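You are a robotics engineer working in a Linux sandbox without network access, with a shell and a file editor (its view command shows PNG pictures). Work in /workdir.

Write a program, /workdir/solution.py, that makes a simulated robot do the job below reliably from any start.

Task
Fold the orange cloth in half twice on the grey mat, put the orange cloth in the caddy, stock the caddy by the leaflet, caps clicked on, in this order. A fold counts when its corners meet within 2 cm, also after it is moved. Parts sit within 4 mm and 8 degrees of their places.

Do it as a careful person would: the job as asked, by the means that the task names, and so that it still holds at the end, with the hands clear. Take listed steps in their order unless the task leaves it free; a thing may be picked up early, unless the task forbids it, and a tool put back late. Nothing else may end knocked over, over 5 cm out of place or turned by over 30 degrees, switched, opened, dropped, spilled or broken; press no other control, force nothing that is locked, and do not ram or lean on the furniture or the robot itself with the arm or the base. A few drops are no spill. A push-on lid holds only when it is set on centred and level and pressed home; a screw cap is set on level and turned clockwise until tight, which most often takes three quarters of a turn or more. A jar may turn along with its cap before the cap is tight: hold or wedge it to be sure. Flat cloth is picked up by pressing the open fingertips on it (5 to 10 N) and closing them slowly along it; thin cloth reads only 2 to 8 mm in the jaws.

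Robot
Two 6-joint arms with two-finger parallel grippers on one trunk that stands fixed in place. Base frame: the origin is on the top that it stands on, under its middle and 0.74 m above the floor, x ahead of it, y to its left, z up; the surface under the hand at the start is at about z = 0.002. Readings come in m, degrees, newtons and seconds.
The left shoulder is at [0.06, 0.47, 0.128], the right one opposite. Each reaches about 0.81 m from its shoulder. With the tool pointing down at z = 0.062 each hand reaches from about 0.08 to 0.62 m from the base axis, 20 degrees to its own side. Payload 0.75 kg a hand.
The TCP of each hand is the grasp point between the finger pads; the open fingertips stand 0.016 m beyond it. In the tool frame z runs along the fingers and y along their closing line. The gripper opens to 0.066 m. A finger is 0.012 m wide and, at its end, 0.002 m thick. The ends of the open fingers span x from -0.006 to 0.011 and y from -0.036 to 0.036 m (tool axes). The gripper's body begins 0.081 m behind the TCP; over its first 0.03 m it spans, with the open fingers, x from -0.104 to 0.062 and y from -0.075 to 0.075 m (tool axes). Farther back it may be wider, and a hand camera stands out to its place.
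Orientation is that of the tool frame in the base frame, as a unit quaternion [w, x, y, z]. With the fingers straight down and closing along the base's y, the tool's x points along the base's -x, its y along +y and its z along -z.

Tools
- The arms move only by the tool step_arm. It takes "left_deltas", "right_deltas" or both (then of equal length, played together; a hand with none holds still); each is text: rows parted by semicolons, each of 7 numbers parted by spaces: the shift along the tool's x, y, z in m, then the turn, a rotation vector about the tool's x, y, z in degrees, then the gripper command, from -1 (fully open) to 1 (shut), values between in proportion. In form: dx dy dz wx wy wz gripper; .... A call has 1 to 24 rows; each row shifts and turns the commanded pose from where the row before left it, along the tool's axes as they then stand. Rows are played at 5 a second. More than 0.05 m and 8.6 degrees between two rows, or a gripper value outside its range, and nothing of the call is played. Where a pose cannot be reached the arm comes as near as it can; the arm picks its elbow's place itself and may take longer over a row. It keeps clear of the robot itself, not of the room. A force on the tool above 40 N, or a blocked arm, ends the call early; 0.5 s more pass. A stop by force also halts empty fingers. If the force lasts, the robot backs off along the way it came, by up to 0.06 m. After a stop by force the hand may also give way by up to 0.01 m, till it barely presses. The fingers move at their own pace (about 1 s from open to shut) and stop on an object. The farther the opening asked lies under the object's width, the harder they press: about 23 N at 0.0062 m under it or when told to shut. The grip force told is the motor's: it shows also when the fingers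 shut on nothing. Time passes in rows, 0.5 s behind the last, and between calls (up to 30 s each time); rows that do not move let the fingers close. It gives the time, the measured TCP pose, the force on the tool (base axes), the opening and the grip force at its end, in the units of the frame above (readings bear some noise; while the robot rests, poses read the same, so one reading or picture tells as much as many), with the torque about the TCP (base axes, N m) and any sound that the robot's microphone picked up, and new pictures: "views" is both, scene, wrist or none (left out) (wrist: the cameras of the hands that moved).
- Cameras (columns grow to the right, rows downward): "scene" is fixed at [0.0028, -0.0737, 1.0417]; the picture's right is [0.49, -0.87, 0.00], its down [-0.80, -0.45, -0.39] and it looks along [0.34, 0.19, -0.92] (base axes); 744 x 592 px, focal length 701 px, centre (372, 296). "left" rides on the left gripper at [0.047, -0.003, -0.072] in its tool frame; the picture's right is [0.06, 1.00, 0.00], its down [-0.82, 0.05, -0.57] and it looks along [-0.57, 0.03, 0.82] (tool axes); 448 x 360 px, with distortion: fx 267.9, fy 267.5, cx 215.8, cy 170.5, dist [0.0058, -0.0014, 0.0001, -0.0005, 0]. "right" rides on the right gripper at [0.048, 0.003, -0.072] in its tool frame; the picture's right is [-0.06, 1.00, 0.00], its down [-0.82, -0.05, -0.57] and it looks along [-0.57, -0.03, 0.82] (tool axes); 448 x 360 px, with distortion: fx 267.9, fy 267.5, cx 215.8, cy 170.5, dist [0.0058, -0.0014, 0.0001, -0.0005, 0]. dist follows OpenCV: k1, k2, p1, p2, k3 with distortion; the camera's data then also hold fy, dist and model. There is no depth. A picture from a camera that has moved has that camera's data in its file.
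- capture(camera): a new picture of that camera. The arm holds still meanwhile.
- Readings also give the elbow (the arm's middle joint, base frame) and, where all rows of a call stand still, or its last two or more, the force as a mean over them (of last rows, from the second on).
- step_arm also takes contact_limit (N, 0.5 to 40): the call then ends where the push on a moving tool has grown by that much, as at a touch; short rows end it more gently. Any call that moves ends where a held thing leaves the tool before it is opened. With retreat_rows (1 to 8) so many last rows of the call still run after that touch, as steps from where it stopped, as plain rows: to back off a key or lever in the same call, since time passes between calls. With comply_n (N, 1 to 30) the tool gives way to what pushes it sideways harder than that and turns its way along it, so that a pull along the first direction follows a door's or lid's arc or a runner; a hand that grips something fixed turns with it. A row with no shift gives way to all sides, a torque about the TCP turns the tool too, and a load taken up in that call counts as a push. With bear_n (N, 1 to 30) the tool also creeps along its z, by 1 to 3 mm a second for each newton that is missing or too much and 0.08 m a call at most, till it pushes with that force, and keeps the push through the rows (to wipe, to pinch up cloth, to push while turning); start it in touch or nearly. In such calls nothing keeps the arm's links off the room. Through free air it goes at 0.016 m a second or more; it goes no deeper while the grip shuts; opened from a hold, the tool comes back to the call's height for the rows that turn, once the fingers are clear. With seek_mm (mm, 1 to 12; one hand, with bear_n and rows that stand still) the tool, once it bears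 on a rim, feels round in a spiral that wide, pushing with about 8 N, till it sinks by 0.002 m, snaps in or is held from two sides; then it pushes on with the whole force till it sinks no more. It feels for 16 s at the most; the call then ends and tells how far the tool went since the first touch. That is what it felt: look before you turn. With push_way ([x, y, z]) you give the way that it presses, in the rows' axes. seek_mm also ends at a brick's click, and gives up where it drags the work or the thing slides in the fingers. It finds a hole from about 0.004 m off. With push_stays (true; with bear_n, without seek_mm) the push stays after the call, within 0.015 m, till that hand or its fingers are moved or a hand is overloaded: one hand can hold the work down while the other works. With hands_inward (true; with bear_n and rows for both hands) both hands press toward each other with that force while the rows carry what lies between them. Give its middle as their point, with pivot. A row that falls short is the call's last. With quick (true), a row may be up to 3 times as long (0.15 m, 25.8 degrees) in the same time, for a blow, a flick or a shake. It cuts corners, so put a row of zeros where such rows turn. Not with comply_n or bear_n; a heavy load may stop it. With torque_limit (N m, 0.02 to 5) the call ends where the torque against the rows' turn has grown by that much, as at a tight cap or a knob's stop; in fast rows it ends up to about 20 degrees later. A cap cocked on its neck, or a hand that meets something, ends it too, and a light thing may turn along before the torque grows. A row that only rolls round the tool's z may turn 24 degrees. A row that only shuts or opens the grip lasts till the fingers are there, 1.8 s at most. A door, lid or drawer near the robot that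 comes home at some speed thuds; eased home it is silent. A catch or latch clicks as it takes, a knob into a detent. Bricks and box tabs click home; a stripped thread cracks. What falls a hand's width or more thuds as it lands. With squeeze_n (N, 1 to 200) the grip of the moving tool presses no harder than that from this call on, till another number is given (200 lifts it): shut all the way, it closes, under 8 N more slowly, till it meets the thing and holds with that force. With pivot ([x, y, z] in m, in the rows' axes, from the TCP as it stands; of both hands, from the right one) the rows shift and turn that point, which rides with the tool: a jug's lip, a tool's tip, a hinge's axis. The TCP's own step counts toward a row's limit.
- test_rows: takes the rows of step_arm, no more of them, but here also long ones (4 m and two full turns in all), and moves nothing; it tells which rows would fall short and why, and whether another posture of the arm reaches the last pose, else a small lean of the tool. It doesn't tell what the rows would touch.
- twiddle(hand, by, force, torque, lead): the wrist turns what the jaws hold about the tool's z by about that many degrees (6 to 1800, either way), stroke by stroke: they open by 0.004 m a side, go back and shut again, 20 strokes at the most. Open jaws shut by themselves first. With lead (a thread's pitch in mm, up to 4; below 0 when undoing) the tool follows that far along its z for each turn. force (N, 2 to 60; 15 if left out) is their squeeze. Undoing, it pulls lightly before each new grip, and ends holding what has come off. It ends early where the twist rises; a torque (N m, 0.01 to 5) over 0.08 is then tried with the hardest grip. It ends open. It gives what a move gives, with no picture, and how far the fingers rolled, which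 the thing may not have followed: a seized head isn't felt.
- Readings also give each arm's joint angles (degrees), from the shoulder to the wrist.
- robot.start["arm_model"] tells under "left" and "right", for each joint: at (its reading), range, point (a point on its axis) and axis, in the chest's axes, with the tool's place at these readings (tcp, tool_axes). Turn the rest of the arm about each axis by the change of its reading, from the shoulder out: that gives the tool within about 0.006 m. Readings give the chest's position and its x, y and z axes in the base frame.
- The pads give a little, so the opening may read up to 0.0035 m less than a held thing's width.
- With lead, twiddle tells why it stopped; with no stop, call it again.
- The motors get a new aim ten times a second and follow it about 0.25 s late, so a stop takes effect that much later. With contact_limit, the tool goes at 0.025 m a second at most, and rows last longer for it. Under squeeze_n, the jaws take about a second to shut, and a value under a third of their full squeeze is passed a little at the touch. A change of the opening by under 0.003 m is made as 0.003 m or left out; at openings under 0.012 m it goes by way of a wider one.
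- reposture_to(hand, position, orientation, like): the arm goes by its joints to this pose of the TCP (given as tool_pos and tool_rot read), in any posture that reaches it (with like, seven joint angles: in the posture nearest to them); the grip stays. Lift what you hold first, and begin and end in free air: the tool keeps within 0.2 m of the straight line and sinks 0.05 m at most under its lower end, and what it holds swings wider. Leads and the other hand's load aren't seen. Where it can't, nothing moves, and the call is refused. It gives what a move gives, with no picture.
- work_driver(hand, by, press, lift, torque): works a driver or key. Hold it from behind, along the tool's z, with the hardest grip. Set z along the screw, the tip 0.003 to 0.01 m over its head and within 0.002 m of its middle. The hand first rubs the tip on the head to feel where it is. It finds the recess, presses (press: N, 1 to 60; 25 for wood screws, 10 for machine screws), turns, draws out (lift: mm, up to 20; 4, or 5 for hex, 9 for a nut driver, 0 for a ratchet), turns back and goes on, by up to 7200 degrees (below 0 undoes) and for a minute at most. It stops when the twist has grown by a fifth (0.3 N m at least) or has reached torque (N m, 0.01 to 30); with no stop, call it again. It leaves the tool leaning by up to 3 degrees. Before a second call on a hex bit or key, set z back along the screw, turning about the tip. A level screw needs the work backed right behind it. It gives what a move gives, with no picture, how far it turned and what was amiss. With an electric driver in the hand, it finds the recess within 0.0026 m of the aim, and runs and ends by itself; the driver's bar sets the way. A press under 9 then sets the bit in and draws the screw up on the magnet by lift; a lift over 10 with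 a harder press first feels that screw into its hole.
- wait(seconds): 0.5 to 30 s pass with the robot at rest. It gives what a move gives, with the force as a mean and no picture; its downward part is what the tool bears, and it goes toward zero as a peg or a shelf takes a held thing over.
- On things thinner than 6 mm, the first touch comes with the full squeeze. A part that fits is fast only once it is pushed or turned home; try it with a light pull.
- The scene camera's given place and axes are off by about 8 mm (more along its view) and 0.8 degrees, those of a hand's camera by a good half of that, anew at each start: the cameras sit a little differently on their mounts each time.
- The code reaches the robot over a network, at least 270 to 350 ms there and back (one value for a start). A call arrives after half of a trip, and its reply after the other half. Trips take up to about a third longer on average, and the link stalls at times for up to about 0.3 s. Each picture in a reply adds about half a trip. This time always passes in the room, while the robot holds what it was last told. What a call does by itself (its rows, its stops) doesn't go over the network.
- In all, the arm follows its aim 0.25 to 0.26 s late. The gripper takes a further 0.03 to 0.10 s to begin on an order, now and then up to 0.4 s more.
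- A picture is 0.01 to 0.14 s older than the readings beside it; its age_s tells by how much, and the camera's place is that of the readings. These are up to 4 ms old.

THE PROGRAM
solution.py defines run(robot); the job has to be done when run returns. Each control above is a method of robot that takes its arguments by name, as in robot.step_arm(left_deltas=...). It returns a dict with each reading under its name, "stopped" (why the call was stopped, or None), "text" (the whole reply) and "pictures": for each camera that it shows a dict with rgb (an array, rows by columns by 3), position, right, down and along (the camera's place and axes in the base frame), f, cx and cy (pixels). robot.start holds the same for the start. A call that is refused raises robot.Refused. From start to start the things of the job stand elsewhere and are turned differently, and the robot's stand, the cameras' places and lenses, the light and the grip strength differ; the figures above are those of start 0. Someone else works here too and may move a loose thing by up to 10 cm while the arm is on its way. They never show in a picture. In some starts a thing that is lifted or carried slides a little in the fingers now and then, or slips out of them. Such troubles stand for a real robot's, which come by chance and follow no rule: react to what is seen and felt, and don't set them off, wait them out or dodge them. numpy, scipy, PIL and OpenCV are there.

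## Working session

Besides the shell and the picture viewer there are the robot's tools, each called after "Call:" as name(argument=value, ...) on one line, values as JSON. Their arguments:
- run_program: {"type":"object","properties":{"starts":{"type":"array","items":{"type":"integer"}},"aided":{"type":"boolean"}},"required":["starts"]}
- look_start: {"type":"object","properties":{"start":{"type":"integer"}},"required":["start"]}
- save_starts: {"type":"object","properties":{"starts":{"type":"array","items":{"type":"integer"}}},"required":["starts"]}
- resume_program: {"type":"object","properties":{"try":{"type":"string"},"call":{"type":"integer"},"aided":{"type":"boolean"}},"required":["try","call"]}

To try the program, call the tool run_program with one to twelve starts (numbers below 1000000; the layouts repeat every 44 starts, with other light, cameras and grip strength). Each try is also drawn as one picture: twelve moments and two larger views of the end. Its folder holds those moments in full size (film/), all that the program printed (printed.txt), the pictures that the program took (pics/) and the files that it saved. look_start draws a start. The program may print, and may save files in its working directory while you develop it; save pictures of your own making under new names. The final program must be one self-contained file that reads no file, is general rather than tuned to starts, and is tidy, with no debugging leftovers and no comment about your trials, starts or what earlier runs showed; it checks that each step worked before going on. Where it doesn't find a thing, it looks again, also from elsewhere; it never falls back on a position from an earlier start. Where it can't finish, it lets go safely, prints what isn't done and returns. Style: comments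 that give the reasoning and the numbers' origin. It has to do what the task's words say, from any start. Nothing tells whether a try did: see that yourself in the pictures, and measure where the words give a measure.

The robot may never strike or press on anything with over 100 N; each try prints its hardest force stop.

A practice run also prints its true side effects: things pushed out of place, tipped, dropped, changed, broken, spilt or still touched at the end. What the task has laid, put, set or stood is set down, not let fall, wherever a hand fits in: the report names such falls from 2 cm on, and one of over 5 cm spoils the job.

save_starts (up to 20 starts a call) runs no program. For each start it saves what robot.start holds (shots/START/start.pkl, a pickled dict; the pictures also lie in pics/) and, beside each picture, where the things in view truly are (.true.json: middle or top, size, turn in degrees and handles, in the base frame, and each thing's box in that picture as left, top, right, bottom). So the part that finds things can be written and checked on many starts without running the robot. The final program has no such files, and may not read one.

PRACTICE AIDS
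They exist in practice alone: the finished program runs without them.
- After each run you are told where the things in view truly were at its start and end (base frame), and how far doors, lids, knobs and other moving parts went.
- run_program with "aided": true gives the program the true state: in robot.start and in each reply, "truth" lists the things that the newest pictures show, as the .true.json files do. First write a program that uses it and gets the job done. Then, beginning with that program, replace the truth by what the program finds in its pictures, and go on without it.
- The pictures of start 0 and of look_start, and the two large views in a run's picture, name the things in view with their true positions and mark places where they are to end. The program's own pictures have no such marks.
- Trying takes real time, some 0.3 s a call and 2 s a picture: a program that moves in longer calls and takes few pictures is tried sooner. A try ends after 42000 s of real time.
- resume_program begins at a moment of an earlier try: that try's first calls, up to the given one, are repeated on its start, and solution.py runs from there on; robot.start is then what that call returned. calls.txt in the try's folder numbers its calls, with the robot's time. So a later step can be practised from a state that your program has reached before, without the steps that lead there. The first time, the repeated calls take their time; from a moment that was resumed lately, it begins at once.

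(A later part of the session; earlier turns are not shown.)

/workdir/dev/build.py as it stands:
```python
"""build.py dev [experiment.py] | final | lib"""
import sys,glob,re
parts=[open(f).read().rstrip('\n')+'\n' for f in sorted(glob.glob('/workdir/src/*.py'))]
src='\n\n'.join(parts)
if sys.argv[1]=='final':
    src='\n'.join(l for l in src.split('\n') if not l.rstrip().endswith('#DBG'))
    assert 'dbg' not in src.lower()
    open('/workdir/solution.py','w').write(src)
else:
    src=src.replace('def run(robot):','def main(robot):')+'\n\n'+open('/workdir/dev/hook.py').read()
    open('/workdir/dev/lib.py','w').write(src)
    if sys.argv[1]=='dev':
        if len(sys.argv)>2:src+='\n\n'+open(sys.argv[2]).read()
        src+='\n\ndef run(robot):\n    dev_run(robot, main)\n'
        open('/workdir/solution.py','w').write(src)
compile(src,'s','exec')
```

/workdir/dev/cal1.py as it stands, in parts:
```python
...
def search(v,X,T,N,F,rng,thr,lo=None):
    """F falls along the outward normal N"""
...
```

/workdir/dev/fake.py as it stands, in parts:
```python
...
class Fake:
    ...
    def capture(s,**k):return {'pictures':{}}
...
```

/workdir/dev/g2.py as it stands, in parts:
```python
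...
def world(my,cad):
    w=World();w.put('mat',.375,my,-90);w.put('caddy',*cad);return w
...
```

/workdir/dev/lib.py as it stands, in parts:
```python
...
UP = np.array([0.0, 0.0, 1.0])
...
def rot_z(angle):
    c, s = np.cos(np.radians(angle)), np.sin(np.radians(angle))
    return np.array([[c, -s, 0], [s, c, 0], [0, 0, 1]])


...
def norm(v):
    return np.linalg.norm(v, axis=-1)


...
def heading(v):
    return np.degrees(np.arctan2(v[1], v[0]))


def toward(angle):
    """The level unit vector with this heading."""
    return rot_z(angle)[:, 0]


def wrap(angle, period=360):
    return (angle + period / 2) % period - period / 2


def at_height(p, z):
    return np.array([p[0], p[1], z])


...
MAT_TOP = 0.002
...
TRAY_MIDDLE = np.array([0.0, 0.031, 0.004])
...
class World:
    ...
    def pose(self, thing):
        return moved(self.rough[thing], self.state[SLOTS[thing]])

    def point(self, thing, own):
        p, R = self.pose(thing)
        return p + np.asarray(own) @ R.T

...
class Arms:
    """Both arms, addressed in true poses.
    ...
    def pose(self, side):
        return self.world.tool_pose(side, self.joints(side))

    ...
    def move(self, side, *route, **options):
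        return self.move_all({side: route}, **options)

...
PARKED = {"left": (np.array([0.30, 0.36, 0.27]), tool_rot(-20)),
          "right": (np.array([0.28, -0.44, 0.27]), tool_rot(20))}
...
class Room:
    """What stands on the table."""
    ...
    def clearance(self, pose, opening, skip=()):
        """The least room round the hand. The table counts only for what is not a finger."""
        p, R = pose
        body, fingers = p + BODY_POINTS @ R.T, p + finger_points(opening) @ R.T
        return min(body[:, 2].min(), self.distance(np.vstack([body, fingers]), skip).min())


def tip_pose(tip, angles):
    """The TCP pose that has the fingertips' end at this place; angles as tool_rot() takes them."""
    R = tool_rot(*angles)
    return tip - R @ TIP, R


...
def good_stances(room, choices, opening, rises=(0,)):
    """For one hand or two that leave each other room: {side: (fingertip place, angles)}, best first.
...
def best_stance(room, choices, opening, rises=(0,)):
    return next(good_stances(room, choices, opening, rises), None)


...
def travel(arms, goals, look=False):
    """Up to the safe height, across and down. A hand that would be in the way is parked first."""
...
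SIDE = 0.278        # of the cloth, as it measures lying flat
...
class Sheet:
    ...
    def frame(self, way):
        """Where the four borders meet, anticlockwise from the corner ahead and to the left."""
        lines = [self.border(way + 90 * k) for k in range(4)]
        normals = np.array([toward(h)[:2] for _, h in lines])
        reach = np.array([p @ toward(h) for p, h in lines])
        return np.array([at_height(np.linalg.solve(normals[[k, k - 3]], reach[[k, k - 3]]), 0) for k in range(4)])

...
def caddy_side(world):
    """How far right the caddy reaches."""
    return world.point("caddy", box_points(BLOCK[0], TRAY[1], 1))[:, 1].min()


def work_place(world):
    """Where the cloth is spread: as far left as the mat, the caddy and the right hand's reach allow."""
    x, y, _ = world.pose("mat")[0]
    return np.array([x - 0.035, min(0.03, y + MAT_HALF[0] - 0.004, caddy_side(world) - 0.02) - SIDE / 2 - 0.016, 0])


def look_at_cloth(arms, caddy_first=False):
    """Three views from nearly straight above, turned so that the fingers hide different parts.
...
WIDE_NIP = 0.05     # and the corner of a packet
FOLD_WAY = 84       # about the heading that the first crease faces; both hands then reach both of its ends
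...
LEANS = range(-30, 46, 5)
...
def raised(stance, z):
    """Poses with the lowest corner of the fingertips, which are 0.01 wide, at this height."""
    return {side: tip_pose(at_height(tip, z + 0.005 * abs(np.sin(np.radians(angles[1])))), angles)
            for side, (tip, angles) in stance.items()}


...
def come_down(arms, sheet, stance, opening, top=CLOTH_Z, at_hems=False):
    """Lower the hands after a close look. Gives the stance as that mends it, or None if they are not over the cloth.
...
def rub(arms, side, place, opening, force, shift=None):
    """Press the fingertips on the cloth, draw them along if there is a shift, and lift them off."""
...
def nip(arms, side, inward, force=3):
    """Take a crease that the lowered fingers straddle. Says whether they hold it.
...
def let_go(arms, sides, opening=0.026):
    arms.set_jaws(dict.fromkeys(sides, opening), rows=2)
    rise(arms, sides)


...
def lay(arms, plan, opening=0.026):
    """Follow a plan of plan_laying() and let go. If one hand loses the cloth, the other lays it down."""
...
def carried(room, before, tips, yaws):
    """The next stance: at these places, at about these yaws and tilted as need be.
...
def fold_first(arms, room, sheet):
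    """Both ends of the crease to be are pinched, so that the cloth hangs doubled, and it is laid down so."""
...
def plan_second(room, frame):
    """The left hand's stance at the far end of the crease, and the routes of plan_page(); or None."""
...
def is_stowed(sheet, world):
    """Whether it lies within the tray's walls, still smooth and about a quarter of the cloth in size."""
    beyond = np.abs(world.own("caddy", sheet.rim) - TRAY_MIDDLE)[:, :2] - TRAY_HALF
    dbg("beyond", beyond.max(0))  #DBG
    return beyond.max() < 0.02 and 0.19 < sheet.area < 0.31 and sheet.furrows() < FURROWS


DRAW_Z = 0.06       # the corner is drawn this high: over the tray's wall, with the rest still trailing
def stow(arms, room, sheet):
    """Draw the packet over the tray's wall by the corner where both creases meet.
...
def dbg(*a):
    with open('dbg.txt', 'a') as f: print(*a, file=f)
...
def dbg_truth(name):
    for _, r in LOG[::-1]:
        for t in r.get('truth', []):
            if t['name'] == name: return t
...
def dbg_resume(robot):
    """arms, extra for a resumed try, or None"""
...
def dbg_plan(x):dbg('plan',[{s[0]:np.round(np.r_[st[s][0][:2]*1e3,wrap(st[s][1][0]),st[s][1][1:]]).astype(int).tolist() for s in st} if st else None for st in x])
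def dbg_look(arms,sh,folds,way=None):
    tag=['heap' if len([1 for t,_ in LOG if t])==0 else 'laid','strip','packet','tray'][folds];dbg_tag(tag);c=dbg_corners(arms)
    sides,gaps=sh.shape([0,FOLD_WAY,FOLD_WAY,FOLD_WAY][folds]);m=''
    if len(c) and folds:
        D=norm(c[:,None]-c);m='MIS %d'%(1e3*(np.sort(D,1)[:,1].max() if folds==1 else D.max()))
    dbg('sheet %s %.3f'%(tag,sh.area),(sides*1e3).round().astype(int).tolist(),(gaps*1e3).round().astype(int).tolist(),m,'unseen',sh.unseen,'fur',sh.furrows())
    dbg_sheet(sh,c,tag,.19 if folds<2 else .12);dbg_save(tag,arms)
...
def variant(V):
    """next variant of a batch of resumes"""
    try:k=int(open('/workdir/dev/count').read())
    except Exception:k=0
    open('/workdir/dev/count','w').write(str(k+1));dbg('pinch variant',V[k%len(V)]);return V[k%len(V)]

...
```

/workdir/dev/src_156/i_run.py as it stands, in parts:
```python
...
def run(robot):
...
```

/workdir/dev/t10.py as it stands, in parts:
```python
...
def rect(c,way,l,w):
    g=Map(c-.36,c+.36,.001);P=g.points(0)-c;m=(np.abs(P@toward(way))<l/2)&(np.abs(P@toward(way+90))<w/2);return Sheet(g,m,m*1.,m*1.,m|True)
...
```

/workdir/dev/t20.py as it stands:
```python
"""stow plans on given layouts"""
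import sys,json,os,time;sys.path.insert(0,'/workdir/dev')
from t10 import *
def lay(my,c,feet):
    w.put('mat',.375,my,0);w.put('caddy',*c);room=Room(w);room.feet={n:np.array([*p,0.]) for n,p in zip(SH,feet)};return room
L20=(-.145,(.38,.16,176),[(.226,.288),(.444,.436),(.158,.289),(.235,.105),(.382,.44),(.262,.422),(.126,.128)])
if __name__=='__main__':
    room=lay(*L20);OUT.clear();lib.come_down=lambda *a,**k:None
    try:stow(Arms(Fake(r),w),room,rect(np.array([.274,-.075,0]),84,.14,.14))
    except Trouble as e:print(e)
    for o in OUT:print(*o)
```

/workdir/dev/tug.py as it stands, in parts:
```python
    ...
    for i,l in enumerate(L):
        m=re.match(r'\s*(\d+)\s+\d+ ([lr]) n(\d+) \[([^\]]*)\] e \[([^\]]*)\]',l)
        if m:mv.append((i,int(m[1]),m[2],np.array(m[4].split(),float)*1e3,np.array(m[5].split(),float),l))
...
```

```bash
cd /workdir && grep -n "^TRAY\|^BLOCK\|^MAT_\|^SIDE\|^CLOTH_Z" src/*.py; grep -h "saved \(packet\|tray\|strip\)" runs/157_start{108,58,64}/dbg.txt runs/147_start102/dbg.txt; grep -l "stow(" dev/x*.py | tail -3; cat $(grep -l "stow(" dev/x*.py | sort -V | tail -1); cat src/f_sheet.py
```

```text
src/b_view.py:7:MAT_HALF = np.array([0.21, 0.19])
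src/b_view.py:8:MAT_TOP = 0.002
src/b_view.py:9:BLOCK = (np.array([-0.1, -0.125, 0.0]), np.array([0.1, -0.063, 0.024]))
src/b_view.py:10:TRAY = (np.array([-0.1, -0.063, 0.0]), np.array([0.1, 0.125, 0.034]))
src/b_view.py:11:TRAY_MIDDLE = np.array([0.0, 0.031, 0.004])
src/b_view.py:12:TRAY_HALF = np.array([0.096, 0.09])
src/b_view.py:41:MAT_EDGES = Edges(r for r in box_edges(np.r_[-MAT_HALF, 0], np.r_[MAT_HALF, MAT_TOP])
src/f_sheet.py:5:SIDE = 0.278        # of the cloth, as it measures lying flat
src/f_sheet.py:6:CLOTH_Z = 0.004     # the top of one layer on the mat
saved strip 101 320.1
saved packet 155 432.2
saved tray 176 485.6
saved strip 103 321.4
saved packet 164 445.0
saved tray 183 493.2
saved strip 147 450.3
saved packet 226 613.9
saved tray 246 666.9
saved strip 104 328.4
saved packet 148 423.8
saved tray 167 473.1
dev/x47.py
dev/x53.py
dev/x55.py
def main(robot):
    arms, extra = dbg_resume(robot); room=Room(arms.world)
    look_round(arms, room)
    toss(arms, room, look_at_cloth(arms), 0)
    sheet=look_at_cloth(arms); dbg_look(arms, sheet, 0)
    if '97' in dbg_name(): fold_and_stow(arms, room)
    withdraw(arms)
# ---------------------------------------------------------------------------------------------
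# Seeing the cloth
# ---------------------------------------------------------------------------------------------

SIDE = 0.278        # of the cloth, as it measures lying flat
CLOTH_Z = 0.004     # the top of one layer on the mat


class Sheet:
    """The cloth's outline as the views show it at the height of an edge that lies on the mat."""

    @classmethod
    def seen_in(cls, views, middle, z=CLOTH_Z):
        """The largest orange thing round this place, or None."""
        grid = Map(middle - 0.36, middle + 0.36, 0.001)
        seen = [view.sees(grid.points(z)) for view in views]
        share, light = (sum(grid.warp(view, image, z)[0] * own for view, image, own in zip(views, images, seen))
                        / np.maximum(np.sum(seen, 0), 1)
                        for images in ([view.orange() for view in views], [view.light for view in views]))
        found = blobs(share > 0.5, 5000)
        dbg_views(views)  #DBG
        return cls(grid, ndimage.binary_fill_holes(found[0]), share, light, np.any(seen, 0)) if found else None

    def __init__(self, grid, mask, share, light, seen):
        self.grid, self.mask, self.share, self.light, self.seen = grid, mask, share, light, seen
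        self.unseen = np.sum(grow(mask, 3) & ~seen)
        self.area = self.mask.sum() * self.grid.cell ** 2 / SIDE ** 2
        self.middle = self.grid.to_table(np.argwhere(self.mask).mean(0)[::-1], 0)
        rim = max(cv2.findContours(self.mask.astype(np.uint8), cv2.RETR_EXTERNAL, cv2.CHAIN_APPROX_NONE)[0], key=len)
        self.yaw = cv2.minAreaRect(rim)[2]
        # The outline runs anticlockwise, with a point for each mm.
        rim = ndimage.gaussian_filter1d(rim[::-1, 0].astype(float), 1, 0, mode="wrap")
        run = np.r_[0, np.cumsum(norm(np.diff(rim, axis=0)))]
        self.rim = self.grid.to_table(np.stack([np.interp(np.arange(run[-1]), run, c) for c in rim.T], 1), 0)

    def taut(self):
        """The same with its hollows bridged, as where a hem bows up between its corners."""
        hull = cv2.convexHull(cv2.findNonZero(self.mask.astype(np.uint8)))
        mask = cv2.fillConvexPoly(np.zeros(self.mask.shape, np.uint8), hull, 1) > 0
        return Sheet(self.grid, mask, self.share, self.light, self.seen)

    def furrows(self):
        """The square mm of dark lines on its face, as a wavy or tangled top layer casts them."""
        face = ndimage.distance_transform_edt(self.mask) > 18     # the layers' own edges lie nearer to the outline
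        return np.sum((ndimage.grey_closing(self.light, 15) - self.light)[face] > 0.15)

    def border(self, way):
        """The straight line along the side that faces about this way, as (point, outward heading)."""
        way += wrap(self.yaw - way, 90)
        offsets = self.rim - self.middle
        out, along = offsets @ toward(way), offsets @ toward(way + 90)
        keep = (out > 0) & (np.abs(along) < 0.75 * np.abs(along).max())
        fit = least_squares(lambda line: line[0] + line[1] * along[keep] - out[keep], [np.median(out[keep]), 0],
                            loss="cauchy", f_scale=0.001).x
        return self.middle + toward(way) * fit[0], way - np.degrees(np.arctan(fit[1]))

    def frame(self, way):
        """Where the four borders meet, anticlockwise from the corner ahead and to the left."""
        lines = [self.border(way + 90 * k) for k in range(4)]
        normals = np.array([toward(h)[:2] for _, h in lines])
        reach = np.array([p @ toward(h) for p, h in lines])
        return np.array([at_height(np.linalg.solve(normals[[k, k - 3]], reach[[k, k - 3]]), 0) for k in range(4)])

    def shape(self, way):
        """The frame's sides, and how far each of its corners lies off the outline."""
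        frame = self.frame(way)
        return norm(frame - np.roll(frame, -1, 0)), np.array([norm(self.nearest(p) - p) for p in frame])

    def shift_in(self, view, near):
        """How a close view has the straight edge at this place shifted, or None if it is not there."""
        along = unit(np.roll(self.rim, -3, 0) - np.roll(self.rim, 3, 0))
        points = self.rim + UP * CLOTH_Z
        keep = np.flatnonzero((norm(self.rim - at_height(near, 0)) < 0.05) & view.sees(points))[::2]
        points, outward = points[keep], np.cross(along[keep], UP)
        i, found, _ = view.find_edges(points, along[keep], outward, -view.tealness, 18, 0.15)
        beyond = ((view.on_plane(found, CLOTH_Z) - points[i]) * outward[i]).sum(1)
        if len(i) == 0 or np.sum(np.abs(beyond - np.median(beyond)) < 0.003) < 0.35 * len(keep):
            return None
        dbg("shift %.1f" % (np.median(beyond) * 1e3), np.sum(np.abs(beyond - np.median(beyond)) < 0.003), len(keep))  #DBG
        return unit(outward.sum(0)) * np.median(beyond)

    def still_in(self, view, near):
        """Whether a close view has most of the cloth round this place where it was."""
        points = self.grid.points(CLOTH_Z)[::2, ::2]
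        inside = grow(self.mask, -5)[::2, ::2] & (norm(points - near) < 0.035) & view.sees(points)
        orange = sample(view.orange(), view.pixels(points[inside]), 0, False) > 0
        dbg("still", orange.sum(), inside.sum())  #DBG
        return orange.sum() >= 0.6 * inside.sum()

    def nearest(self, p):
        return self.rim[np.argmin(norm(self.rim - at_height(p, 0)))]

    def edge(self, p, way):
        """Where a line from p leaves the cloth, as a mean over the width of a pinch."""
        offsets = self.rim - at_height(p, 0)
        near = (np.abs(offsets @ toward(way + 90)) < 0.016) & (offsets @ toward(way) > 0)
        return at_height(p, 0) + toward(way) * np.median(offsets[near] @ toward(way))

    def peaks(self):
        """Points of the outline that may be corners: (doubt, index in the outline, inward heading).

        A corner that lies free is sharp, square and at the same place in all views; the end of a
        fold is blunter, and as it stands higher the views disagree about it.
        """
        def chords(mm):
            return [unit(np.roll(self.rim, -sign * mm, 0) - self.rim) for sign in (1, -1)]

        def angles(mm):
            ahead, behind = chords(mm)
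            return np.degrees(np.arctan2(np.cross(ahead, behind)[:, 2], (ahead * behind).sum(1))) % 360

        fine, mid, coarse = angles(5), angles(11), angles(22)
        disputed = ndimage.uniform_filter(4 * self.share * (1 - self.share), 21)
        result = []
        for k in np.flatnonzero((mid == ndimage.minimum_filter1d(mid, 31, mode="wrap")) & (mid < 145)):
            doubt = max(0, fine[k] - 105) + abs(mid[k] - 92) / 2 + abs(coarse[k] - 88) / 2
            doubt += 200 * sample(disputed, self.grid.to_cells(self.rim[k:k + 1]))[0]
            result.append((doubt, k, heading(sum(chords(22))[k])))
        return sorted(result)

    def hems(self):
        """Pairs of peaks that may be the ends of one hem, as (doubt, [(corner, along the hem, across it)] * 2).

        Between neighbouring corners the outline is no longer than the hem and winds little; on
        its way to the opposite corner it has to get round a third one.
        """
        ways = np.roll(self.rim, -8, 0) - np.roll(self.rim, 8, 0)
        ways = np.degrees(np.arctan2(ways[:, 1], ways[:, 0]))
        winding = np.abs(wrap(np.roll(ways, -1) - ways))
        result = []
        for (doubt, i, inward), (other_doubt, j, other_inward) in itertools.permutations(self.peaks()[:8], 2):
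            between_them = np.arange(i, i + (j - i) % len(self.rim)) % len(self.rim)
            chord = self.rim[j] - self.rim[i]
            if 0.1 < norm(chord) < SIDE + 0.012 and len(between_them) < 0.55 * len(self.rim):
                ends = (self.rim[i], inward - 45, inward + 45), (self.rim[j], other_inward + 45, other_inward - 45)
                askew = abs(wrap(ends[0][1] - heading(chord))) + abs(wrap(ends[1][1] - heading(-chord)))
                doubts = (doubt, other_doubt, askew / 6, winding[between_them[18:-18]].sum() / 5,
                          max(0, len(between_them) - 1000 * SIDE) / 2, 300 * max(0, 0.18 - norm(chord)))
                dbg_hem(ends, doubts)  #DBG
                result.append((sum(doubts), ends))
        return sorted(result, key=lambda hem: hem[0])


def caddy_side(world):
    """How far right the caddy reaches."""
    return world.point("caddy", box_points(BLOCK[0], TRAY[1], 1))[:, 1].min()


def work_place(world):
    """Where the cloth is spread: as far left as the mat, the caddy and the right hand's reach allow."""
    x, y, _ = world.pose("mat")[0]
    return np.array([x - 0.035, min(0.03, y + MAT_HALF[0] - 0.004, caddy_side(world) - 0.02) - SIDE / 2 - 0.016, 0])


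def look_at_cloth(arms, caddy_first=False):
    """Three views from nearly straight above, turned so that the fingers hide different parts.

    If they miss some of the cloth, more are added from round about.
    """
    arms.jaws.update(dict.fromkeys(SHOULDER, FULL_OPENING))
    place, tray, views = work_place(arms.world), arms.world.point("caddy", TRAY_MIDDLE), []
    on_mat = [("right", place + [*offset, 0]) for offset in ((0.03, 0), (0.03, 0.1), (0, -0.12), (-0.08, 0.03))]
    at_caddy = [("left", tray + [*offset, 0]) for offset in ((0, 0), (-0.1, -0.08))]
    for side, target in at_caddy + on_mat if caddy_first else on_mat + at_caddy:
        others, fresh = {other: PARKED[other] for other in SHOULDER if other != side}, []
        for turn in (60, 0, -60):
            poses = (looking_at(target, heading(target - SHOULDER[side]) + turn, lean, 0.245) for lean in (-20, -10, 0))
            pose = next((pose for pose in poses if reachable(side, *pose)), None)
            if pose:
                travel(arms, {side: pose, **({} if fresh else others)}, look=True)
                fresh.append(arms.view(side))
        arms.world.adjust(fresh, ("mat", "caddy"), CLOSE)
        views += fresh
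        sheet = views and Sheet.seen_in(views, target)
        if sheet and sheet.unseen < 150:
            break
    if not sheet:
        raise Trouble("the cloth was not found")
    return sheet
```

```bash
cd /workdir && cat > dev/x59.py <<'EOF'
import inspect
ORDER=[None]
def layers(arms,tag):
    arms.robot.capture(camera='scene');t=dbg_truth('orange cloth');c=np.array(t['own_corners']);d=c.mean(0)-t['centre'];h=heading(d)
    if ORDER[0] is None:
        o=np.argsort(c[:,2]);b=o[0]
        ORDER[0]=o
    x=np.c_[c@toward(h+45),c@toward(h-45),c[:,2]][ORDER[0]]*1e3
    dbg('LAY',tag,'h%d'%wrap(h+180),'m%d'%norm(x[:,None]-x).max(),str((x-x[0])[1:].round().astype(int).tolist()).replace(' ',''))
def stow2(arms, room, sheet, path, first=DRAW_Z, step=0.01):
    _, free, _, closed = sheet.frame(FOLD_WAY)
    trail, tray = heading(closed - free), room.world.point("caddy", TRAY_MIDDLE)
    inward = 90 + wrap(heading(room.world.pose("caddy")[1][:, 0]), 90)
    choices = [(2 * abs(off), at_height(closed - toward(trail) * 0.018, MAT_TOP), (trail + off + 90 * flip, lean, 9 * flip))
               for flip in (1, -1) for off in (0, -12, -24, -36) for lean in LEANS]
    stops = [at_height(closed - toward(trail) * 0.03, first)]
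    stops += [at_height(tray + rot_z(inward - 37) @ [ahead, left, 0], z) for ahead, left, z in path]
    for stance in good_stances(room, {"left": choices}, WIDE_NIP, (0, 0.05)):
        plan, lag = [stance], trail
        for before, tip in zip([stops[0], *stops], stops):
            s = at_height(tip - before, 0)
            lag += wrap(heading(s) - lag) * (1 - np.exp(-norm(s) / 0.12))
            plan.append(plan[-1] and carried(room, plan[-1], {"left": tip}, {"left": stance["left"][1][0] + lag - trail}))
        dbg_plan(plan)
        if plan[-1]: break
    travel(arms, {"right": PARKED["right"]}); layers(arms,'start')
    if come_down(arms, sheet, stance, WIDE_NIP, 0.009):
        yaw, _, bank = stance["left"][1]
        if nip(arms, "left", toward(yaw + 90 * np.sign(bank)), 5):
            layers(arms,'nip')
            for k,place in enumerate(plan[1:]):
                arms.move("left", tip_pose(*place["left"]), step=step); layers(arms,k)
        let_go(arms, stance)
END=((0, 0.006, 0.055), (0.045, 0.009, 0.04), (0.08, 0.011, 0.016))
PATHS={'now':((-0.13, 0, DRAW_Z), (-0.06, 0.003, DRAW_Z))+END,'skip':((-0.06, 0.003, DRAW_Z),)+END,'mid':((-0.09, -0.015, DRAW_Z),(-0.04, 0.0, DRAW_Z))+END}
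def main(robot):
    arms, extra = dbg_resume(robot); room=Room(arms.world)
    v=variant(VARS); dbg('LAY',v)
    sheet=look_at_cloth(arms)
    stow2(arms,room,sheet,PATHS[v])
    sheet=look_at_cloth(arms,True); dbg_look(arms,sheet,3); layers(arms,'end'); dbg('LAY',is_stowed(sheet,room.world))
    if v=='now':
        _, free, _, closed = sheet.frame(FOLD_WAY); h=heading(free-closed)
        for k in range(2):
            place=free-toward(h+45)*0.035-toward(h-45)*0.035,(h+45,0,0)
            st=best_stance(room,{'left':[(0,at_height(place[0],.008),(y,0,0)) for y in range(0,360,20)]},0,(0,.05));dbg_plan([st])
            travel(arms,raised(st,.08));rub(arms,'left',st['left'],0,2,toward(h+45)*0.009);travel(arms,PARKED);layers(arms,'rub')
VARS=['now','skip','mid']
EOF
echo 0 > dev/count; python dev/build.py dev dev/x59.py
```

```text
(no output)
```

Call:
resume_program(try="157_start108", call=155, aided=true)

```text
start 108: the program ran to its end; ended at 501 s after 21 calls; force stops 0; side effects: none; picture: runs/158_start108/film.png
truly, at the start (base frame, m): orange cloth middle [0.406, -0.162, 0.02], its own corners [[0.323, -0.11, 0.014], [0.352, -0.193, 0.003], [0.465, -0.26, 0.003], [0.397, -0.066, 0.013]], 24% lying open; grey mat top [0.375, -0.145, 0.002], turned -90.0 degrees; caddy top [0.378, 0.129, 0.005], turned 176.0 degrees; red air blower middle [0.444, 0.436, 0.059], turned -68.0 degrees; yellow swab tube middle [0.158, 0.289, 0.039], turned -140.0 degrees; green putty pot middle [0.235, 0.105, 0.022], turned -75.0 degrees; blue bottle cap middle [0.382, 0.44, 0.015], turned -82.0 degrees; black tube cap middle [0.262, 0.422, 0.009], turned -176.0 degrees; green pot lid middle [0.126, 0.128, 0.008], turned 170.0 degrees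; leaflet middle [0.632, 0.334, 0.133], turned -88.0 degrees; teal cleaning caddy middle [0.38, 0.16, 0.018], turned 176.0 degrees
truly, at the end (base frame, m): orange cloth middle [0.278, -0.071, 0.007], its own corners [[0.208, -0.137, 0.005], [0.204, -0.119, 0.013], [0.213, -0.129, 0.012], [0.205, -0.129, 0.003]], 27% lying open; caddy top [0.378, 0.129, 0.005], turned 176.0 degrees; white spray bottle middle [0.226, 0.288, 0.048], turned -45.0 degrees; red air blower middle [0.444, 0.436, 0.059], turned -68.0 degrees; yellow swab tube middle [0.158, 0.289, 0.039], turned -140.0 degrees; green putty pot middle [0.235, 0.105, 0.022], turned -75.0 degrees; blue bottle cap middle [0.382, 0.44, 0.015], turned -82.0 degrees; black tube cap middle [0.262, 0.422, 0.009], turned -176.0 degrees; green pot lid middle [0.126, 0.128, 0.008], turned 170.0 degrees; teal cleaning caddy middle [0.38, 0.16, 0.018], turned 176.0 degrees; red data lead middle [0.233, -0.453, 0.002]; yellow data lead middle [0.33, -0.453, 0.002]; red data plug middle [0.257, -0.545, 0.004], turned 90.0 degrees; yellow data plug middle [0.306, -0.545, 0.004], turned 90.0 degrees; red data plug middle [0.209, -0.545, 0.004], turned 90.0 degrees; yellow data plug middle [0.354, -0.545, 0.004], turned 90.0 degrees
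AttributeError: 'NoneType' object has no attribute 'items'
```

Call:
resume_program(try="157_start108", call=155, aided=true)

```text
start 108: the program ran to its end; ended at 499 s after 29 calls; force stops 0; side effects: none; picture: runs/159_start108/film.png
truly, at the start (base frame, m): orange cloth middle [0.406, -0.162, 0.02], its own corners [[0.323, -0.11, 0.014], [0.352, -0.193, 0.003], [0.465, -0.26, 0.003], [0.397, -0.066, 0.013]], 24% lying open; grey mat top [0.375, -0.145, 0.002], turned -90.0 degrees; caddy top [0.378, 0.129, 0.005], turned 176.0 degrees; red air blower middle [0.444, 0.436, 0.059], turned -68.0 degrees; yellow swab tube middle [0.158, 0.289, 0.039], turned -140.0 degrees; green putty pot middle [0.235, 0.105, 0.022], turned -75.0 degrees; blue bottle cap middle [0.382, 0.44, 0.015], turned -82.0 degrees; black tube cap middle [0.262, 0.422, 0.009], turned -176.0 degrees; green pot lid middle [0.126, 0.128, 0.008], turned 170.0 degrees; leaflet middle [0.632, 0.334, 0.133], turned -88.0 degrees; teal cleaning caddy middle [0.38, 0.16, 0.018], turned 176.0 degrees
truly, at the end (base frame, m): orange cloth middle [0.381, 0.128, 0.009], its own corners [[0.332, 0.045, 0.01], [0.32, 0.065, 0.018], [0.33, 0.059, 0.017], [0.33, 0.046, 0.009]], 27% lying open; grey mat top [0.375, -0.145, 0.002], turned -90.0 degrees; caddy top [0.378, 0.129, 0.005], turned 176.0 degrees; white spray bottle middle [0.226, 0.288, 0.048], turned -45.0 degrees; red air blower middle [0.444, 0.436, 0.059], turned -68.0 degrees; yellow swab tube middle [0.158, 0.289, 0.039], turned -140.0 degrees; green putty pot middle [0.235, 0.105, 0.022], turned -75.0 degrees; blue bottle cap middle [0.382, 0.44, 0.015], turned -82.0 degrees; black tube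 cap middle [0.262, 0.422, 0.009], turned -176.0 degrees; green pot lid middle [0.126, 0.128, 0.008], turned 170.0 degrees; teal cleaning caddy middle [0.38, 0.16, 0.018], turned 176.0 degrees; yellow data lead middle [0.33, -0.453, 0.002]; red data lead middle [0.233, -0.453, 0.002]; yellow data plug middle [0.306, -0.545, 0.004], turned 90.0 degrees; red data plug middle [0.257, -0.545, 0.004], turned 90.0 degrees; yellow data plug middle [0.354, -0.545, 0.004], turned 90.0 degrees
```

Call:
resume_program(try="157_start108", call=155, aided=true)

```text
start 108: the program ran to its end; ended at 501 s after 31 calls; force stops 0; side effects: none; picture: runs/160_start108/film.png
truly, at the start (base frame, m): orange cloth middle [0.406, -0.162, 0.02], its own corners [[0.323, -0.11, 0.014], [0.352, -0.193, 0.003], [0.465, -0.26, 0.003], [0.397, -0.066, 0.013]], 24% lying open; grey mat top [0.375, -0.145, 0.002], turned -90.0 degrees; caddy top [0.378, 0.129, 0.005], turned 176.0 degrees; red air blower middle [0.444, 0.436, 0.059], turned -68.0 degrees; yellow swab tube middle [0.158, 0.289, 0.039], turned -140.0 degrees; green putty pot middle [0.235, 0.105, 0.022], turned -75.0 degrees; blue bottle cap middle [0.382, 0.44, 0.015], turned -82.0 degrees; black tube cap middle [0.262, 0.422, 0.009], turned -176.0 degrees; green pot lid middle [0.126, 0.128, 0.008], turned 170.0 degrees; leaflet middle [0.632, 0.334, 0.133], turned -88.0 degrees; teal cleaning caddy middle [0.38, 0.16, 0.018], turned 176.0 degrees
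truly, at the end (base frame, m): orange cloth middle [0.388, 0.134, 0.009], its own corners [[0.339, 0.053, 0.011], [0.327, 0.068, 0.018], [0.338, 0.061, 0.017], [0.337, 0.054, 0.009]], 27% lying open; grey mat top [0.375, -0.145, 0.002], turned -90.0 degrees; caddy top [0.378, 0.129, 0.005], turned 176.0 degrees; white spray bottle middle [0.226, 0.288, 0.048], turned -45.0 degrees; red air blower middle [0.444, 0.436, 0.059], turned -68.0 degrees; yellow swab tube middle [0.158, 0.289, 0.039], turned -140.0 degrees; green putty pot middle [0.235, 0.105, 0.022], turned -75.0 degrees; blue bottle cap middle [0.382, 0.44, 0.015], turned -82.0 degrees; black tube cap middle [0.262, 0.422, 0.009], turned -176.0 degrees; green pot lid middle [0.126, 0.128, 0.008], turned 170.0 degrees; teal cleaning caddy middle [0.38, 0.16, 0.018], turned 176.0 degrees; yellow data lead middle [0.33, -0.453, 0.002]; red data lead middle [0.233, -0.453, 0.002]; yellow data plug middle [0.306, -0.545, 0.004], turned 90.0 degrees; red data plug middle [0.257, -0.545, 0.004], turned 90.0 degrees; yellow data plug middle [0.354, -0.545, 0.004], turned 90.0 degrees
```

```bash
cd /workdir; grep -h "^LAY\|^beyond\|Error" runs/{158,159,160}_*/dbg.txt
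```

```text
LAY now
LAY start h39 m17 [[9,-4,1],[4,-6,9],[-5,2,10]]
LAY end h39 m20 [[8,-4,2],[-1,-8,9],[-10,2,10]]
beyond [0.0641 0.2011]
LAY False
AttributeError: 'NoneType' object has no attribute 'items'
LAY skip
LAY start h39 m17 [[9,-4,1],[4,-6,9],[-5,2,10]]
LAY nip h39 m20 [[9,-4,1],[0,-7,9],[-8,3,11]]
LAY 0 h39 m20 [[9,-4,1],[0,-6,9],[-8,3,11]]
LAY 1 h68 m21 [[9,-5,1],[-2,-8,9],[-10,2,10]]
LAY 2 h56 m21 [[4,-2,0],[-8,-3,9],[-10,8,13]]
LAY 3 h49 m17 [[-1,0,5],[-3,3,0],[-9,12,-5]]
LAY 4 h54 m24 [[1,-1,1],[-14,-2,8],[-20,7,9]]
LAY end h54 m24 [[1,-2,1],[-13,-2,8],[-20,7,9]]
beyond [-0.0029 -0.0007]
LAY True
LAY mid
LAY start h39 m17 [[9,-4,1],[4,-6,9],[-5,2,10]]
LAY nip h39 m19 [[9,-4,1],[1,-6,9],[-7,3,11]]
LAY 0 h39 m19 [[9,-4,1],[2,-5,9],[-7,4,11]]
LAY 1 h60 m19 [[8,-4,1],[1,-5,9],[-7,3,11]]
LAY 2 h65 m18 [[7,-5,1],[2,-5,9],[-7,4,10]]
LAY 3 h51 m30 [[5,0,6],[5,3,25],[0,9,29]]
LAY 4 h53 m19 [[-2,-1,4],[-2,-1,9],[-10,12,-3]]
LAY 5 h55 m20 [[1,-2,2],[-6,-1,8],[-16,7,9]]
LAY end h54 m20 [[1,-2,2],[-7,-2,8],[-16,7,9]]
beyond [ 0.0037 -0.0015]
LAY True
```

```bash
cd /workdir && for d in 158_start108 159_start108 160_start108; do grep -B1 -A3 -m1 "'bear_n': 5" runs/$d/dbg.txt | cut -c1-125; grep -m1 ^plan runs/$d/dbg.txt | cut -c1-50; done; cat > dev/t26.py <<'EOF'
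"""how far the hand went in the stow's nip, against the flap's shift"""
import glob,re,ast,numpy as np,subprocess
S={}
for l in subprocess.run('python dev/t25.py 125',shell=True,capture_output=True,text=True).stdout.split('\n'):
    p=l.split()
    if len(p)>4 and '_' in p[0]:S.setdefault(p[0],[]).append(p[3])
for n,v in S.items():
    L=open('runs/%s/dbg.txt'%n.replace('_','_start')).read().split('\n');k=0
    for i,l in enumerate(L):
        if l.startswith('saved tray') and k<len(v):
            js=[j for j in range(i) if "'bear_n': 5" in L[j] and ' l n' in L[j]][-3:]
            P=[np.array(re.search(r'\[([^\]]*)\]',L[j]).group(1).split(),float)*1e3 for j in js]
            pl=ast.literal_eval([x for x in L[:i] if x.startswith('plan')][-1][5:])[0]['l'];a=np.radians(pl[2]-90);u=np.array([np.cos(a),np.sin(a),0]);w=np.array([-u[1],u[0],0])
            print(n,v[k],pl[2:],[(round((p-P[0])@u,1),round((p-P[0])@w,1)) for p in P[1:]],[round(p[2],1) for p in P],re.search(r'op (\S+)',L[js[-1]]).group(1));k+=1
EOF
python dev/t26.py | sed 's/np.float64//g'
```

```text
  9  461 l n2 [ 0.3397 -0.0151  0.0155] e [ 0.1  0.7  1.7  0.  -0.   0.2] F [-3.7, 5.8, 1.1] op 0.0504 0.0  
 10  463 l n5 [ 0.3425 -0.0177  0.0055] e [  2.7  -2.5 -10.   -0.6  -0.5  -0.2] F [-0.5, -0.9, 7.1] op 0.0502 0.1 {'squeeze_n
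 11  466 l n8 [ 0.3358 -0.0183  0.0027] e [17.8  7.6 -2.8 -0.6 -0.8  1.5] F [6.6, -4.5, 5.6] op 0.0132 0.0 {'squeeze_n': 200,
 12  467 l n1 [ 0.3292 -0.0222  0.004 ] e [-6.5 -3.9  1.3 -0.1  0.2 -0.5] F [4.9, -2.9, 8.0] op 0.0 25.5 {'squeeze_n': 20, 'b
 13  470 l n2 [ 0.3214 -0.0266  0.0059] e [-7.8 -4.3  1.9 -0.2  0.1 -0.3] F [-1.2, 0.1, 4.1] op 0.0252 0.1  
plan [{'l': [340, -16, -72, 10, -9]}, {'l': [331, 
  9  460 l n2 [ 0.3395 -0.0153  0.0148] e [-0.   0.5  1.  -0.2 -0.2 -0. ] F [-0.9, 1.5, 1.6] op 0.0504 0.0  
 10  462 l n5 [ 0.3404 -0.0162  0.0054] e [ 0.9 -0.9 -9.4  0.  -0.1  0.4] F [-0.4, 2.1, 10.7] op 0.05 0.0 {'squeeze_n': 200, 
 11  465 l n8 [ 0.3327 -0.0192  0.0029] e [16.8  5.3 -2.5 -1.1 -1.1  1.3] F [6.3, -3.7, 6.4] op 0.0128 0.2 {'squeeze_n': 200,
 12  467 l n1 [ 0.3278 -0.0221  0.0039] e [-4.9 -2.8  1.  -0.2  0.1 -0.5] F [5.4, -4.6, 6.5] op 0.0024 20.4 {'squeeze_n': 20,
LAY nip h39 m20 [[9,-4,1],[0,-7,9],[-8,3,11]]
plan [{'l': [339, -16, -72, 10, -9]}, {'l': [331, 
  9  460 l n2 [ 0.3393 -0.0157  0.0145] e [-0.1  0.2  0.7 -0.   0.1 -0.1] F [0.6, -1.4, 2.2] op 0.0504 0.0  
 10  462 l n5 [ 0.3402 -0.0161  0.0055] e [ 0.9 -0.5 -9.   0.1  0.   1. ] F [-1.1, 2.5, 13.0] op 0.0498 0.0 {'squeeze_n': 200
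 11  464 l n8 [ 0.3325 -0.0182  0.0027] e [16.6  6.2 -2.8 -0.9 -1.4  0.7] F [7.5, -5.0, 6.6] op 0.0132 0.2 {'squeeze_n': 200,
 12  467 l n1 [ 0.3267 -0.0215  0.0038] e [-5.7 -3.2  1.1 -0.4  0.2 -0.6] F [0.6, 3.2, 7.2] op 0.0032 20.2 {'squeeze_n': 20, 
LAY nip h39 m19 [[9,-4,1],[1,-6,9],[-7,3,11]]
plan [{'l': [339, -16, -72, 10, -9]}, {'l': [330, 
128_1 [[-1,0],[-3,3],[-5,4]] [-47, 0, -9] [((15.3), (2.7)), ((22.5), (2.4))] [(5.6), (3.2), (3.9)] 0.0032
128_10 [[-6,2],[-8,7],[-12,7]] [-46, 0, -9] [((16.5), (0.1)), ((20.9), (-0.1))] [(6.6), (4.6), (5.1)] 0.0042
128_2 [[-3,-2],[-10,0],[-12,0]] [-49, -10, -9] [((17.0), (2.0)), ((21.6), (2.4))] [(5.4), (2.8), (3.4)] 0.0034
128_5 [[2,4],[-2,5],[0,4]] [-49, 5, -9] [((16.5), (3.1)), ((22.8), (2.8))] [(8.3), (5.8), (6.6)] 0.0034
128_0 [[-8,-5],[-12,12],[-2,2]] [-52, 5, -9] [((15.4), (2.6)), ((22.4), (2.0))] [(7.5), (5.1), (5.7)] 0.0034
128_14 [[-2,2],[0,14],[-7,14]] [-45, 15, -9] [((15.6), (4.2)), ((21.4), (4.2))] [(5.8), (2.9), (3.6)] 0.0041
128_8 [[-1,1],[-3,4],[-4,2]] [-46, 0, -9] [((18.0), (3.1)), ((22.5), (2.7))] [(7.5), (5.1), (5.8)] 0.0035
128_11 [[-1,2],[-9,3],[-7,2]] [-49, 0, -9] [((18.5), (2.2)), ((21.0), (2.2))] [(6.8), (4.6), (4.9)] 0.0075
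128_6 [[-1,0],[0,7],[3,9]] [-47, 0, -9] [((17.8), (2.2)), ((22.2), (2.3))] [(7.5), (5.3), (6.0)] 0.0031
128_16 [[-3,3],[-8,4],[-3,3]] [-48, 5, -9] [((14.9), (2.2)), ((22.0), (1.0))] [(8.3), (6.2), (6.4)] 0.0035
128_17 [[0,1],[-1,3],[1,1]] [-48, 0, -9] [((17.9), (0.7)), ((23.9), (1.0))] [(7.2), (5.4), (6.2)] 0.0036
128_3 [[-1,1],[-1,6],[-3,6]] [-47, 0, -9] [((14.9), (-0.5)), ((20.0), (-0.3))] [(6.8), (4.2), (4.9)] 0.0036
131_14 [[-2,2],[-12,7],[-14,4]] [-46, 15, -9] [((14.6), (4.4)), ((21.3), (3.3))] [(5.8), (3.4), (3.8)] 0.0041
132_6 [[-2,0],[-4,-1],[0,1]] [-49, 0, -9] [((17.9), (2.0)), ((24.2), (1.9))] [(7.6), (5.2), (6.0)] 0.0035
137_47 [[2,1],[-5,9],[-4,15]] [-46, 0, -9] [((16.1), (0.7)), ((21.1), (0.6))] [(7.2), (5.0), (5.5)] 0.0033
137_45 [[-3,-1],[-4,1],[-4,-2]] [-47, 0, -9] [((16.6), (1.5)), ((22.9), (1.5))] [(6.0), (3.6), (4.3)] 0.0038
137_59 [[0,0],[-2,7],[-2,5]] [-46, 0, -9] [((17.3), (2.8)), ((23.2), (2.3))] [(7.9), (5.7), (6.4)] 0.0034
137_44 [[-3,3],[-4,2],[1,-4]] [-49, 5, -9] [((18.4), (1.6)), ((23.3), (2.3))] [(7.4), (5.2), (5.5)] 0.0047
137_50 [[-3,1],[-3,2],[-5,-2]] [-49, 0, -9] [((16.0), (2.8)), ((21.0), (3.4))] [(3.6), (1.4), (2.0)] 0.0044
137_52 [[1,0],[-2,8],[2,0]] [-50, 0, -9] [((20.6), (0.6)), ((24.4), (0.4))] [(7.5), (4.9), (5.7)] 0.0033
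137_55 [[0,1],[-3,0],[1,-2]] [-49, 0, -9] [((16.1), (2.3)), ((23.7), (2.4))] [(6.4), (3.9), (4.8)] 0.0031
137_49 [[-2,3],[-6,5],[-1,2]] [-50, 5, -9] [((16.0), (3.3)), ((20.9), (3.3))] [(7.9), (5.5), (6.2)] 0.0034
137_46 [[2,2],[-5,0],[-6,-2]] [-50, -5, -9] [((13.7), (1.7)), ((19.8), (2.2))] [(6.4), (2.4), (2.7)] 0.0039
147_100 [[-3,2],[-7,3],[-5,-1]] [-49, 0, -9] [((17.1), (2.6)), ((23.2), (2.5))] [(8.3), (6.2), (6.5)] 0.0031
147_102 [[-5,0],[-11,8],[-11,9]] [-49, 20, -9] [((14.8), (3.2)), ((21.0), (3.4))] [(6.4), (3.6), (4.3)] 0.0041
147_105 [[-3,-2],[-5,-2],[-5,-4]] [-48, 0, -9] [((15.4), (1.3)), ((21.7), (1.2))] [(12.4), (10.1), (10.6)] 0.0035
147_101 [[-3,4],[-5,5],[-3,2]] [-47, 0, -9] [((14.3), (2.8)), ((19.4), (2.6))] [(7.3), (5.5), (5.7)] 0.0031
147_143 [[0,2],[-3,1],[-3,-1]] [-47, 0, -9] [((15.5), (2.7)), ((21.4), (2.6))] [(6.7), (4.9), (5.5)] 0.0034
147_94 [[-21,0],[-26,1],[-24,0]] [-48, 0, -9] [((13.9), (0.5)), ((21.6), (0.4))] [(6.6), (4.7), (5.1)] 0.0032
148_98 [[-5,1],[-9,8],[-14,8]] [-46, 0, -9] [((21.5), (1.6)), ((26.1), (1.8))] [(7.5), (5.2), (5.7)] 0.0039
148_105 [[7,-1],[-6,-2],[-4,0]] [-44, 0, -9] [((17.2), (1.5)), ((21.9), (1.3))] [(12.8), (10.3), (10.9)] 0.0054
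148_105 [[1,0],[-8,4],[-3,1]] [-47, 0, -9] [((15.5), (1.4)), ((20.9), (1.9))] [(11.7), (9.2), (9.8)] 0.0045
148_97 [[1,0],[-5,-2],[-3,-1]] [-49, 0, -9] [((14.5), (2.6)), ((20.2), (2.7))] [(6.4), (3.9), (4.4)] 0.0039
148_90 [[0,1],[-1,0],[-4,-1]] [-49, -5, -9] [((15.4), (1.6)), ((20.8), (1.8))] [(4.6), (2.2), (2.7)] 0.004
152_97 [[-3,-1],[-6,-2],[-5,-2]] [-51, 0, -9] [((19.8), (1.7)), ((24.2), (1.5))] [(6.0), (3.7), (4.2)] 0.0039
157_67 [[-2,-1],[-3,0],[-7,-5]] [-48, 10, -9] [((12.8), (3.1)), ((18.0), (3.1))] [(9.1), (6.5), (7.0)] 0.0037
157_58 [[-2,2],[-10,5],[-12,5]] [-45, 15, -9] [((15.0), (4.9)), ((19.4), (4.5))] [(5.0), (2.6), (3.1)] 0.004
157_64 [[-5,-3],[-9,-2],[-10,-5]] [-72, 10, -9] [((7.2), (2.6)), ((11.1), (3.0))] [(5.4), (3.4), (4.0)] 0.0033
157_108 [[-8,3],[-13,4],[-14,3]] [-72, 10, -9] [((3.7), (-0.2)), ((12.3), (1.6))] [(5.6), (2.8), (3.6)] 0.0026
```

```bash
cd /workdir && python dev/build.py lib && cat > dev/t27.py <<'EOF'
import sys;sys.path.insert(0,'/workdir/dev')
from t21 import *
L14=(-.145,(.394,.126,175),[(.225,.374),(.207,.256),(.145,.233),(.122,.07),(.506,.376),(.437,.395),(.277,.302)])
for L in (L20,L14):
    room=lay(*L);arms=Arms(Fake(r),w);flat=rect(work_place(w)+[.015,0,0],-4,.279,.279)
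    OUT.clear();fold_first(arms,room,flat);o=[o for o in OUT if o[0]=='## way'][-1];way=o[1];near,far=np.array(o[2])*1e-3;near=np.r_[near,0]
    print(way,near,far,caddy_side(w))
    for dy in (.012,.006,0,-.006,-.012,-.018,-.024):
        c0=near+[0,dy,0];al,ac=toward(way+90),toward(way);OUT.clear()
        plan_second(room,rect(c0-al*SIDE/2-ac*.072,way,.144,SIDE).frame(FOLD_WAY)+UP*MAT_TOP);t=OUT[-1][1:]
        sh=rect(c0-al*.071-ac*.071,way,.144,.144);_,free,_,closed=sh.frame(FOLD_WAY);tr=heading(closed-free)
        cl=[round(1e3*min(room.clearance(tip_pose(at_height(closed-toward(tr)*.018,MAT_TOP+h),(tr+off-90,10,-9)),WIDE_NIP) for h in(0,.05))) for off in(0,-12,-24)]
        OUT.clear()
        try:stow(arms,room,sh);p=OUT[-1][1][0]
        except Trouble:p=None
        print(dy,closed[:2].round(3),cl,p,t)
EOF
python dev/t27.py; grep -h "^## way" runs/157_start{108,64,58}/dbg.txt; grep -h -A1 "^## packet" runs/157_start{108,64,58}/dbg.txt | cut -c1-80
```

```text
84 [0.216 0.001 0.   ] [ 0.493 -0.028] 0.02832884634310942
0.012 [ 0.358 -0.001] [-1, 4, 11] {'l': [344, -13, -75, 10, -9]} ([-6, 25, 0], '11/-34 4/-34 -3/-33 -7/-33 -6/-9 -5/-1 R 39/-3')
0.006 [ 0.358 -0.007] [4, 8, 16] {'l': [344, -19, -63, 10, -9]} ([-6, 35, 0], '16/-33 9/-34 1/-34 -2/-33 -1/-17 -1/-9 R 39/-3')
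0 [ 0.358 -0.013] [8, 13, 21] {'l': [344, -25, -51, 5, -9]} ([-6, 35, -5], '16/-33 9/-34 1/-34 -2/-33 -2/-25 -1/-17 R 39/-3')
-0.006 [ 0.358 -0.019] [12, 18, 26] {'l': [344, -31, -51, 10, -9]} ([-6, 30, -10], '11/-34 4/-34 -3/-33 -7/-33 -7/-25 -6/-17 R 39/-3')
-0.012 [ 0.358 -0.025] [17, 23, 31] {'l': [344, -37, -51, 10, -9]} ([-6, 35, -10], '16/-33 9/-34 1/-34 -2/-33 -3/-33 -2/-25 R 39/-3')
-0.018 [ 0.358 -0.031] [22, 28, 34] {'l': [344, -43, -51, 15, -9]} ([-6, 35, -15], '16/-33 9/-34 1/-34 -2/-33 -3/-33 -2/-25 R 39/-3')
-0.024 [ 0.358 -0.037] [26, 32, 35] {'l': [344, -49, -51, 15, -9]} ([-6, 30, -15], '11/-34 4/-34 -3/-33 -7/-33 -8/-33 -7/-25 R 39/-3')
84 [ 0.216 -0.042  0.   ] [ 0.493 -0.071] -0.007239911536234017
0.012 [ 0.358 -0.044] [6, 12, 19] {'l': [344, -56, -63, 15, -9]} ([-6, 40, 0], '21/-33 14/-34 6/-34 2/-34 2/-26 3/-18 R 39/-3')
0.006 [ 0.358 -0.05 ] [11, 16, 24] {'l': [344, -62, -51, 10, -9]} ([-6, 30, -10], '11/-34 4/-34 -3/-33 -7/-33 -7/-25 -6/-17 R 39/-3')
0 [ 0.358 -0.056] [15, 21, 29] {'l': [344, -68, -51, 20, -9]} ([-6, 35, -10], '16/-33 9/-34 1/-34 -2/-33 -3/-33 -2/-25 R 39/-3')
-0.006 [ 0.358 -0.062] [20, 26, 34] {'l': [344, -74, -51, 20, -9]} ([-6, 30, -15], '11/-34 4/-34 -3/-33 -7/-33 -8/-33 -7/-25 R 39/-3')
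-0.012 [ 0.358 -0.068] [25, 31, 35] {'l': [344, -80, -51, 20, -9]} ([-6, 30, -15], '11/-34 4/-34 -3/-33 -7/-33 -8/-33 -7/-25 R 39/-3')
-0.018 [ 0.358 -0.074] [29, 35, 36] {'l': [344, -86, -51, 25, -9]} ([-16, 35, -15], '16/-33 9/-34 1/-34 -2/-33 -3/-33 -2/-25 R 39/-3')
-0.024 [ 0.358 -0.08 ] [34, 40, 39] {'l': [344, -92, -51, 25, -9]} ([-26, 40, -10], '21/-33 14/-34 6/-34 2/-34 1/-34 1/-34 R 39/-3')
## way 84 [[217, -1], [493, -30]]
## way 84 [[217, 0], [494, -30]]
## way 84 [[217, -54], [494, -83]]
## packet
cloth [[209, -140, 4], [204, -126, 13], [212, -136, 12], [206, -131, 3]] 0.26 0.
--
## packet
cloth [[213, -145, 16], [221, -121, 5], [208, -136, 6], [207, -144, 7]] 0.26 0.0
--
## packet
cloth [[209, -193, 7], [223, -190, 10], [210, -201, 12], [208, -192, 3]] 0.25 0.
```

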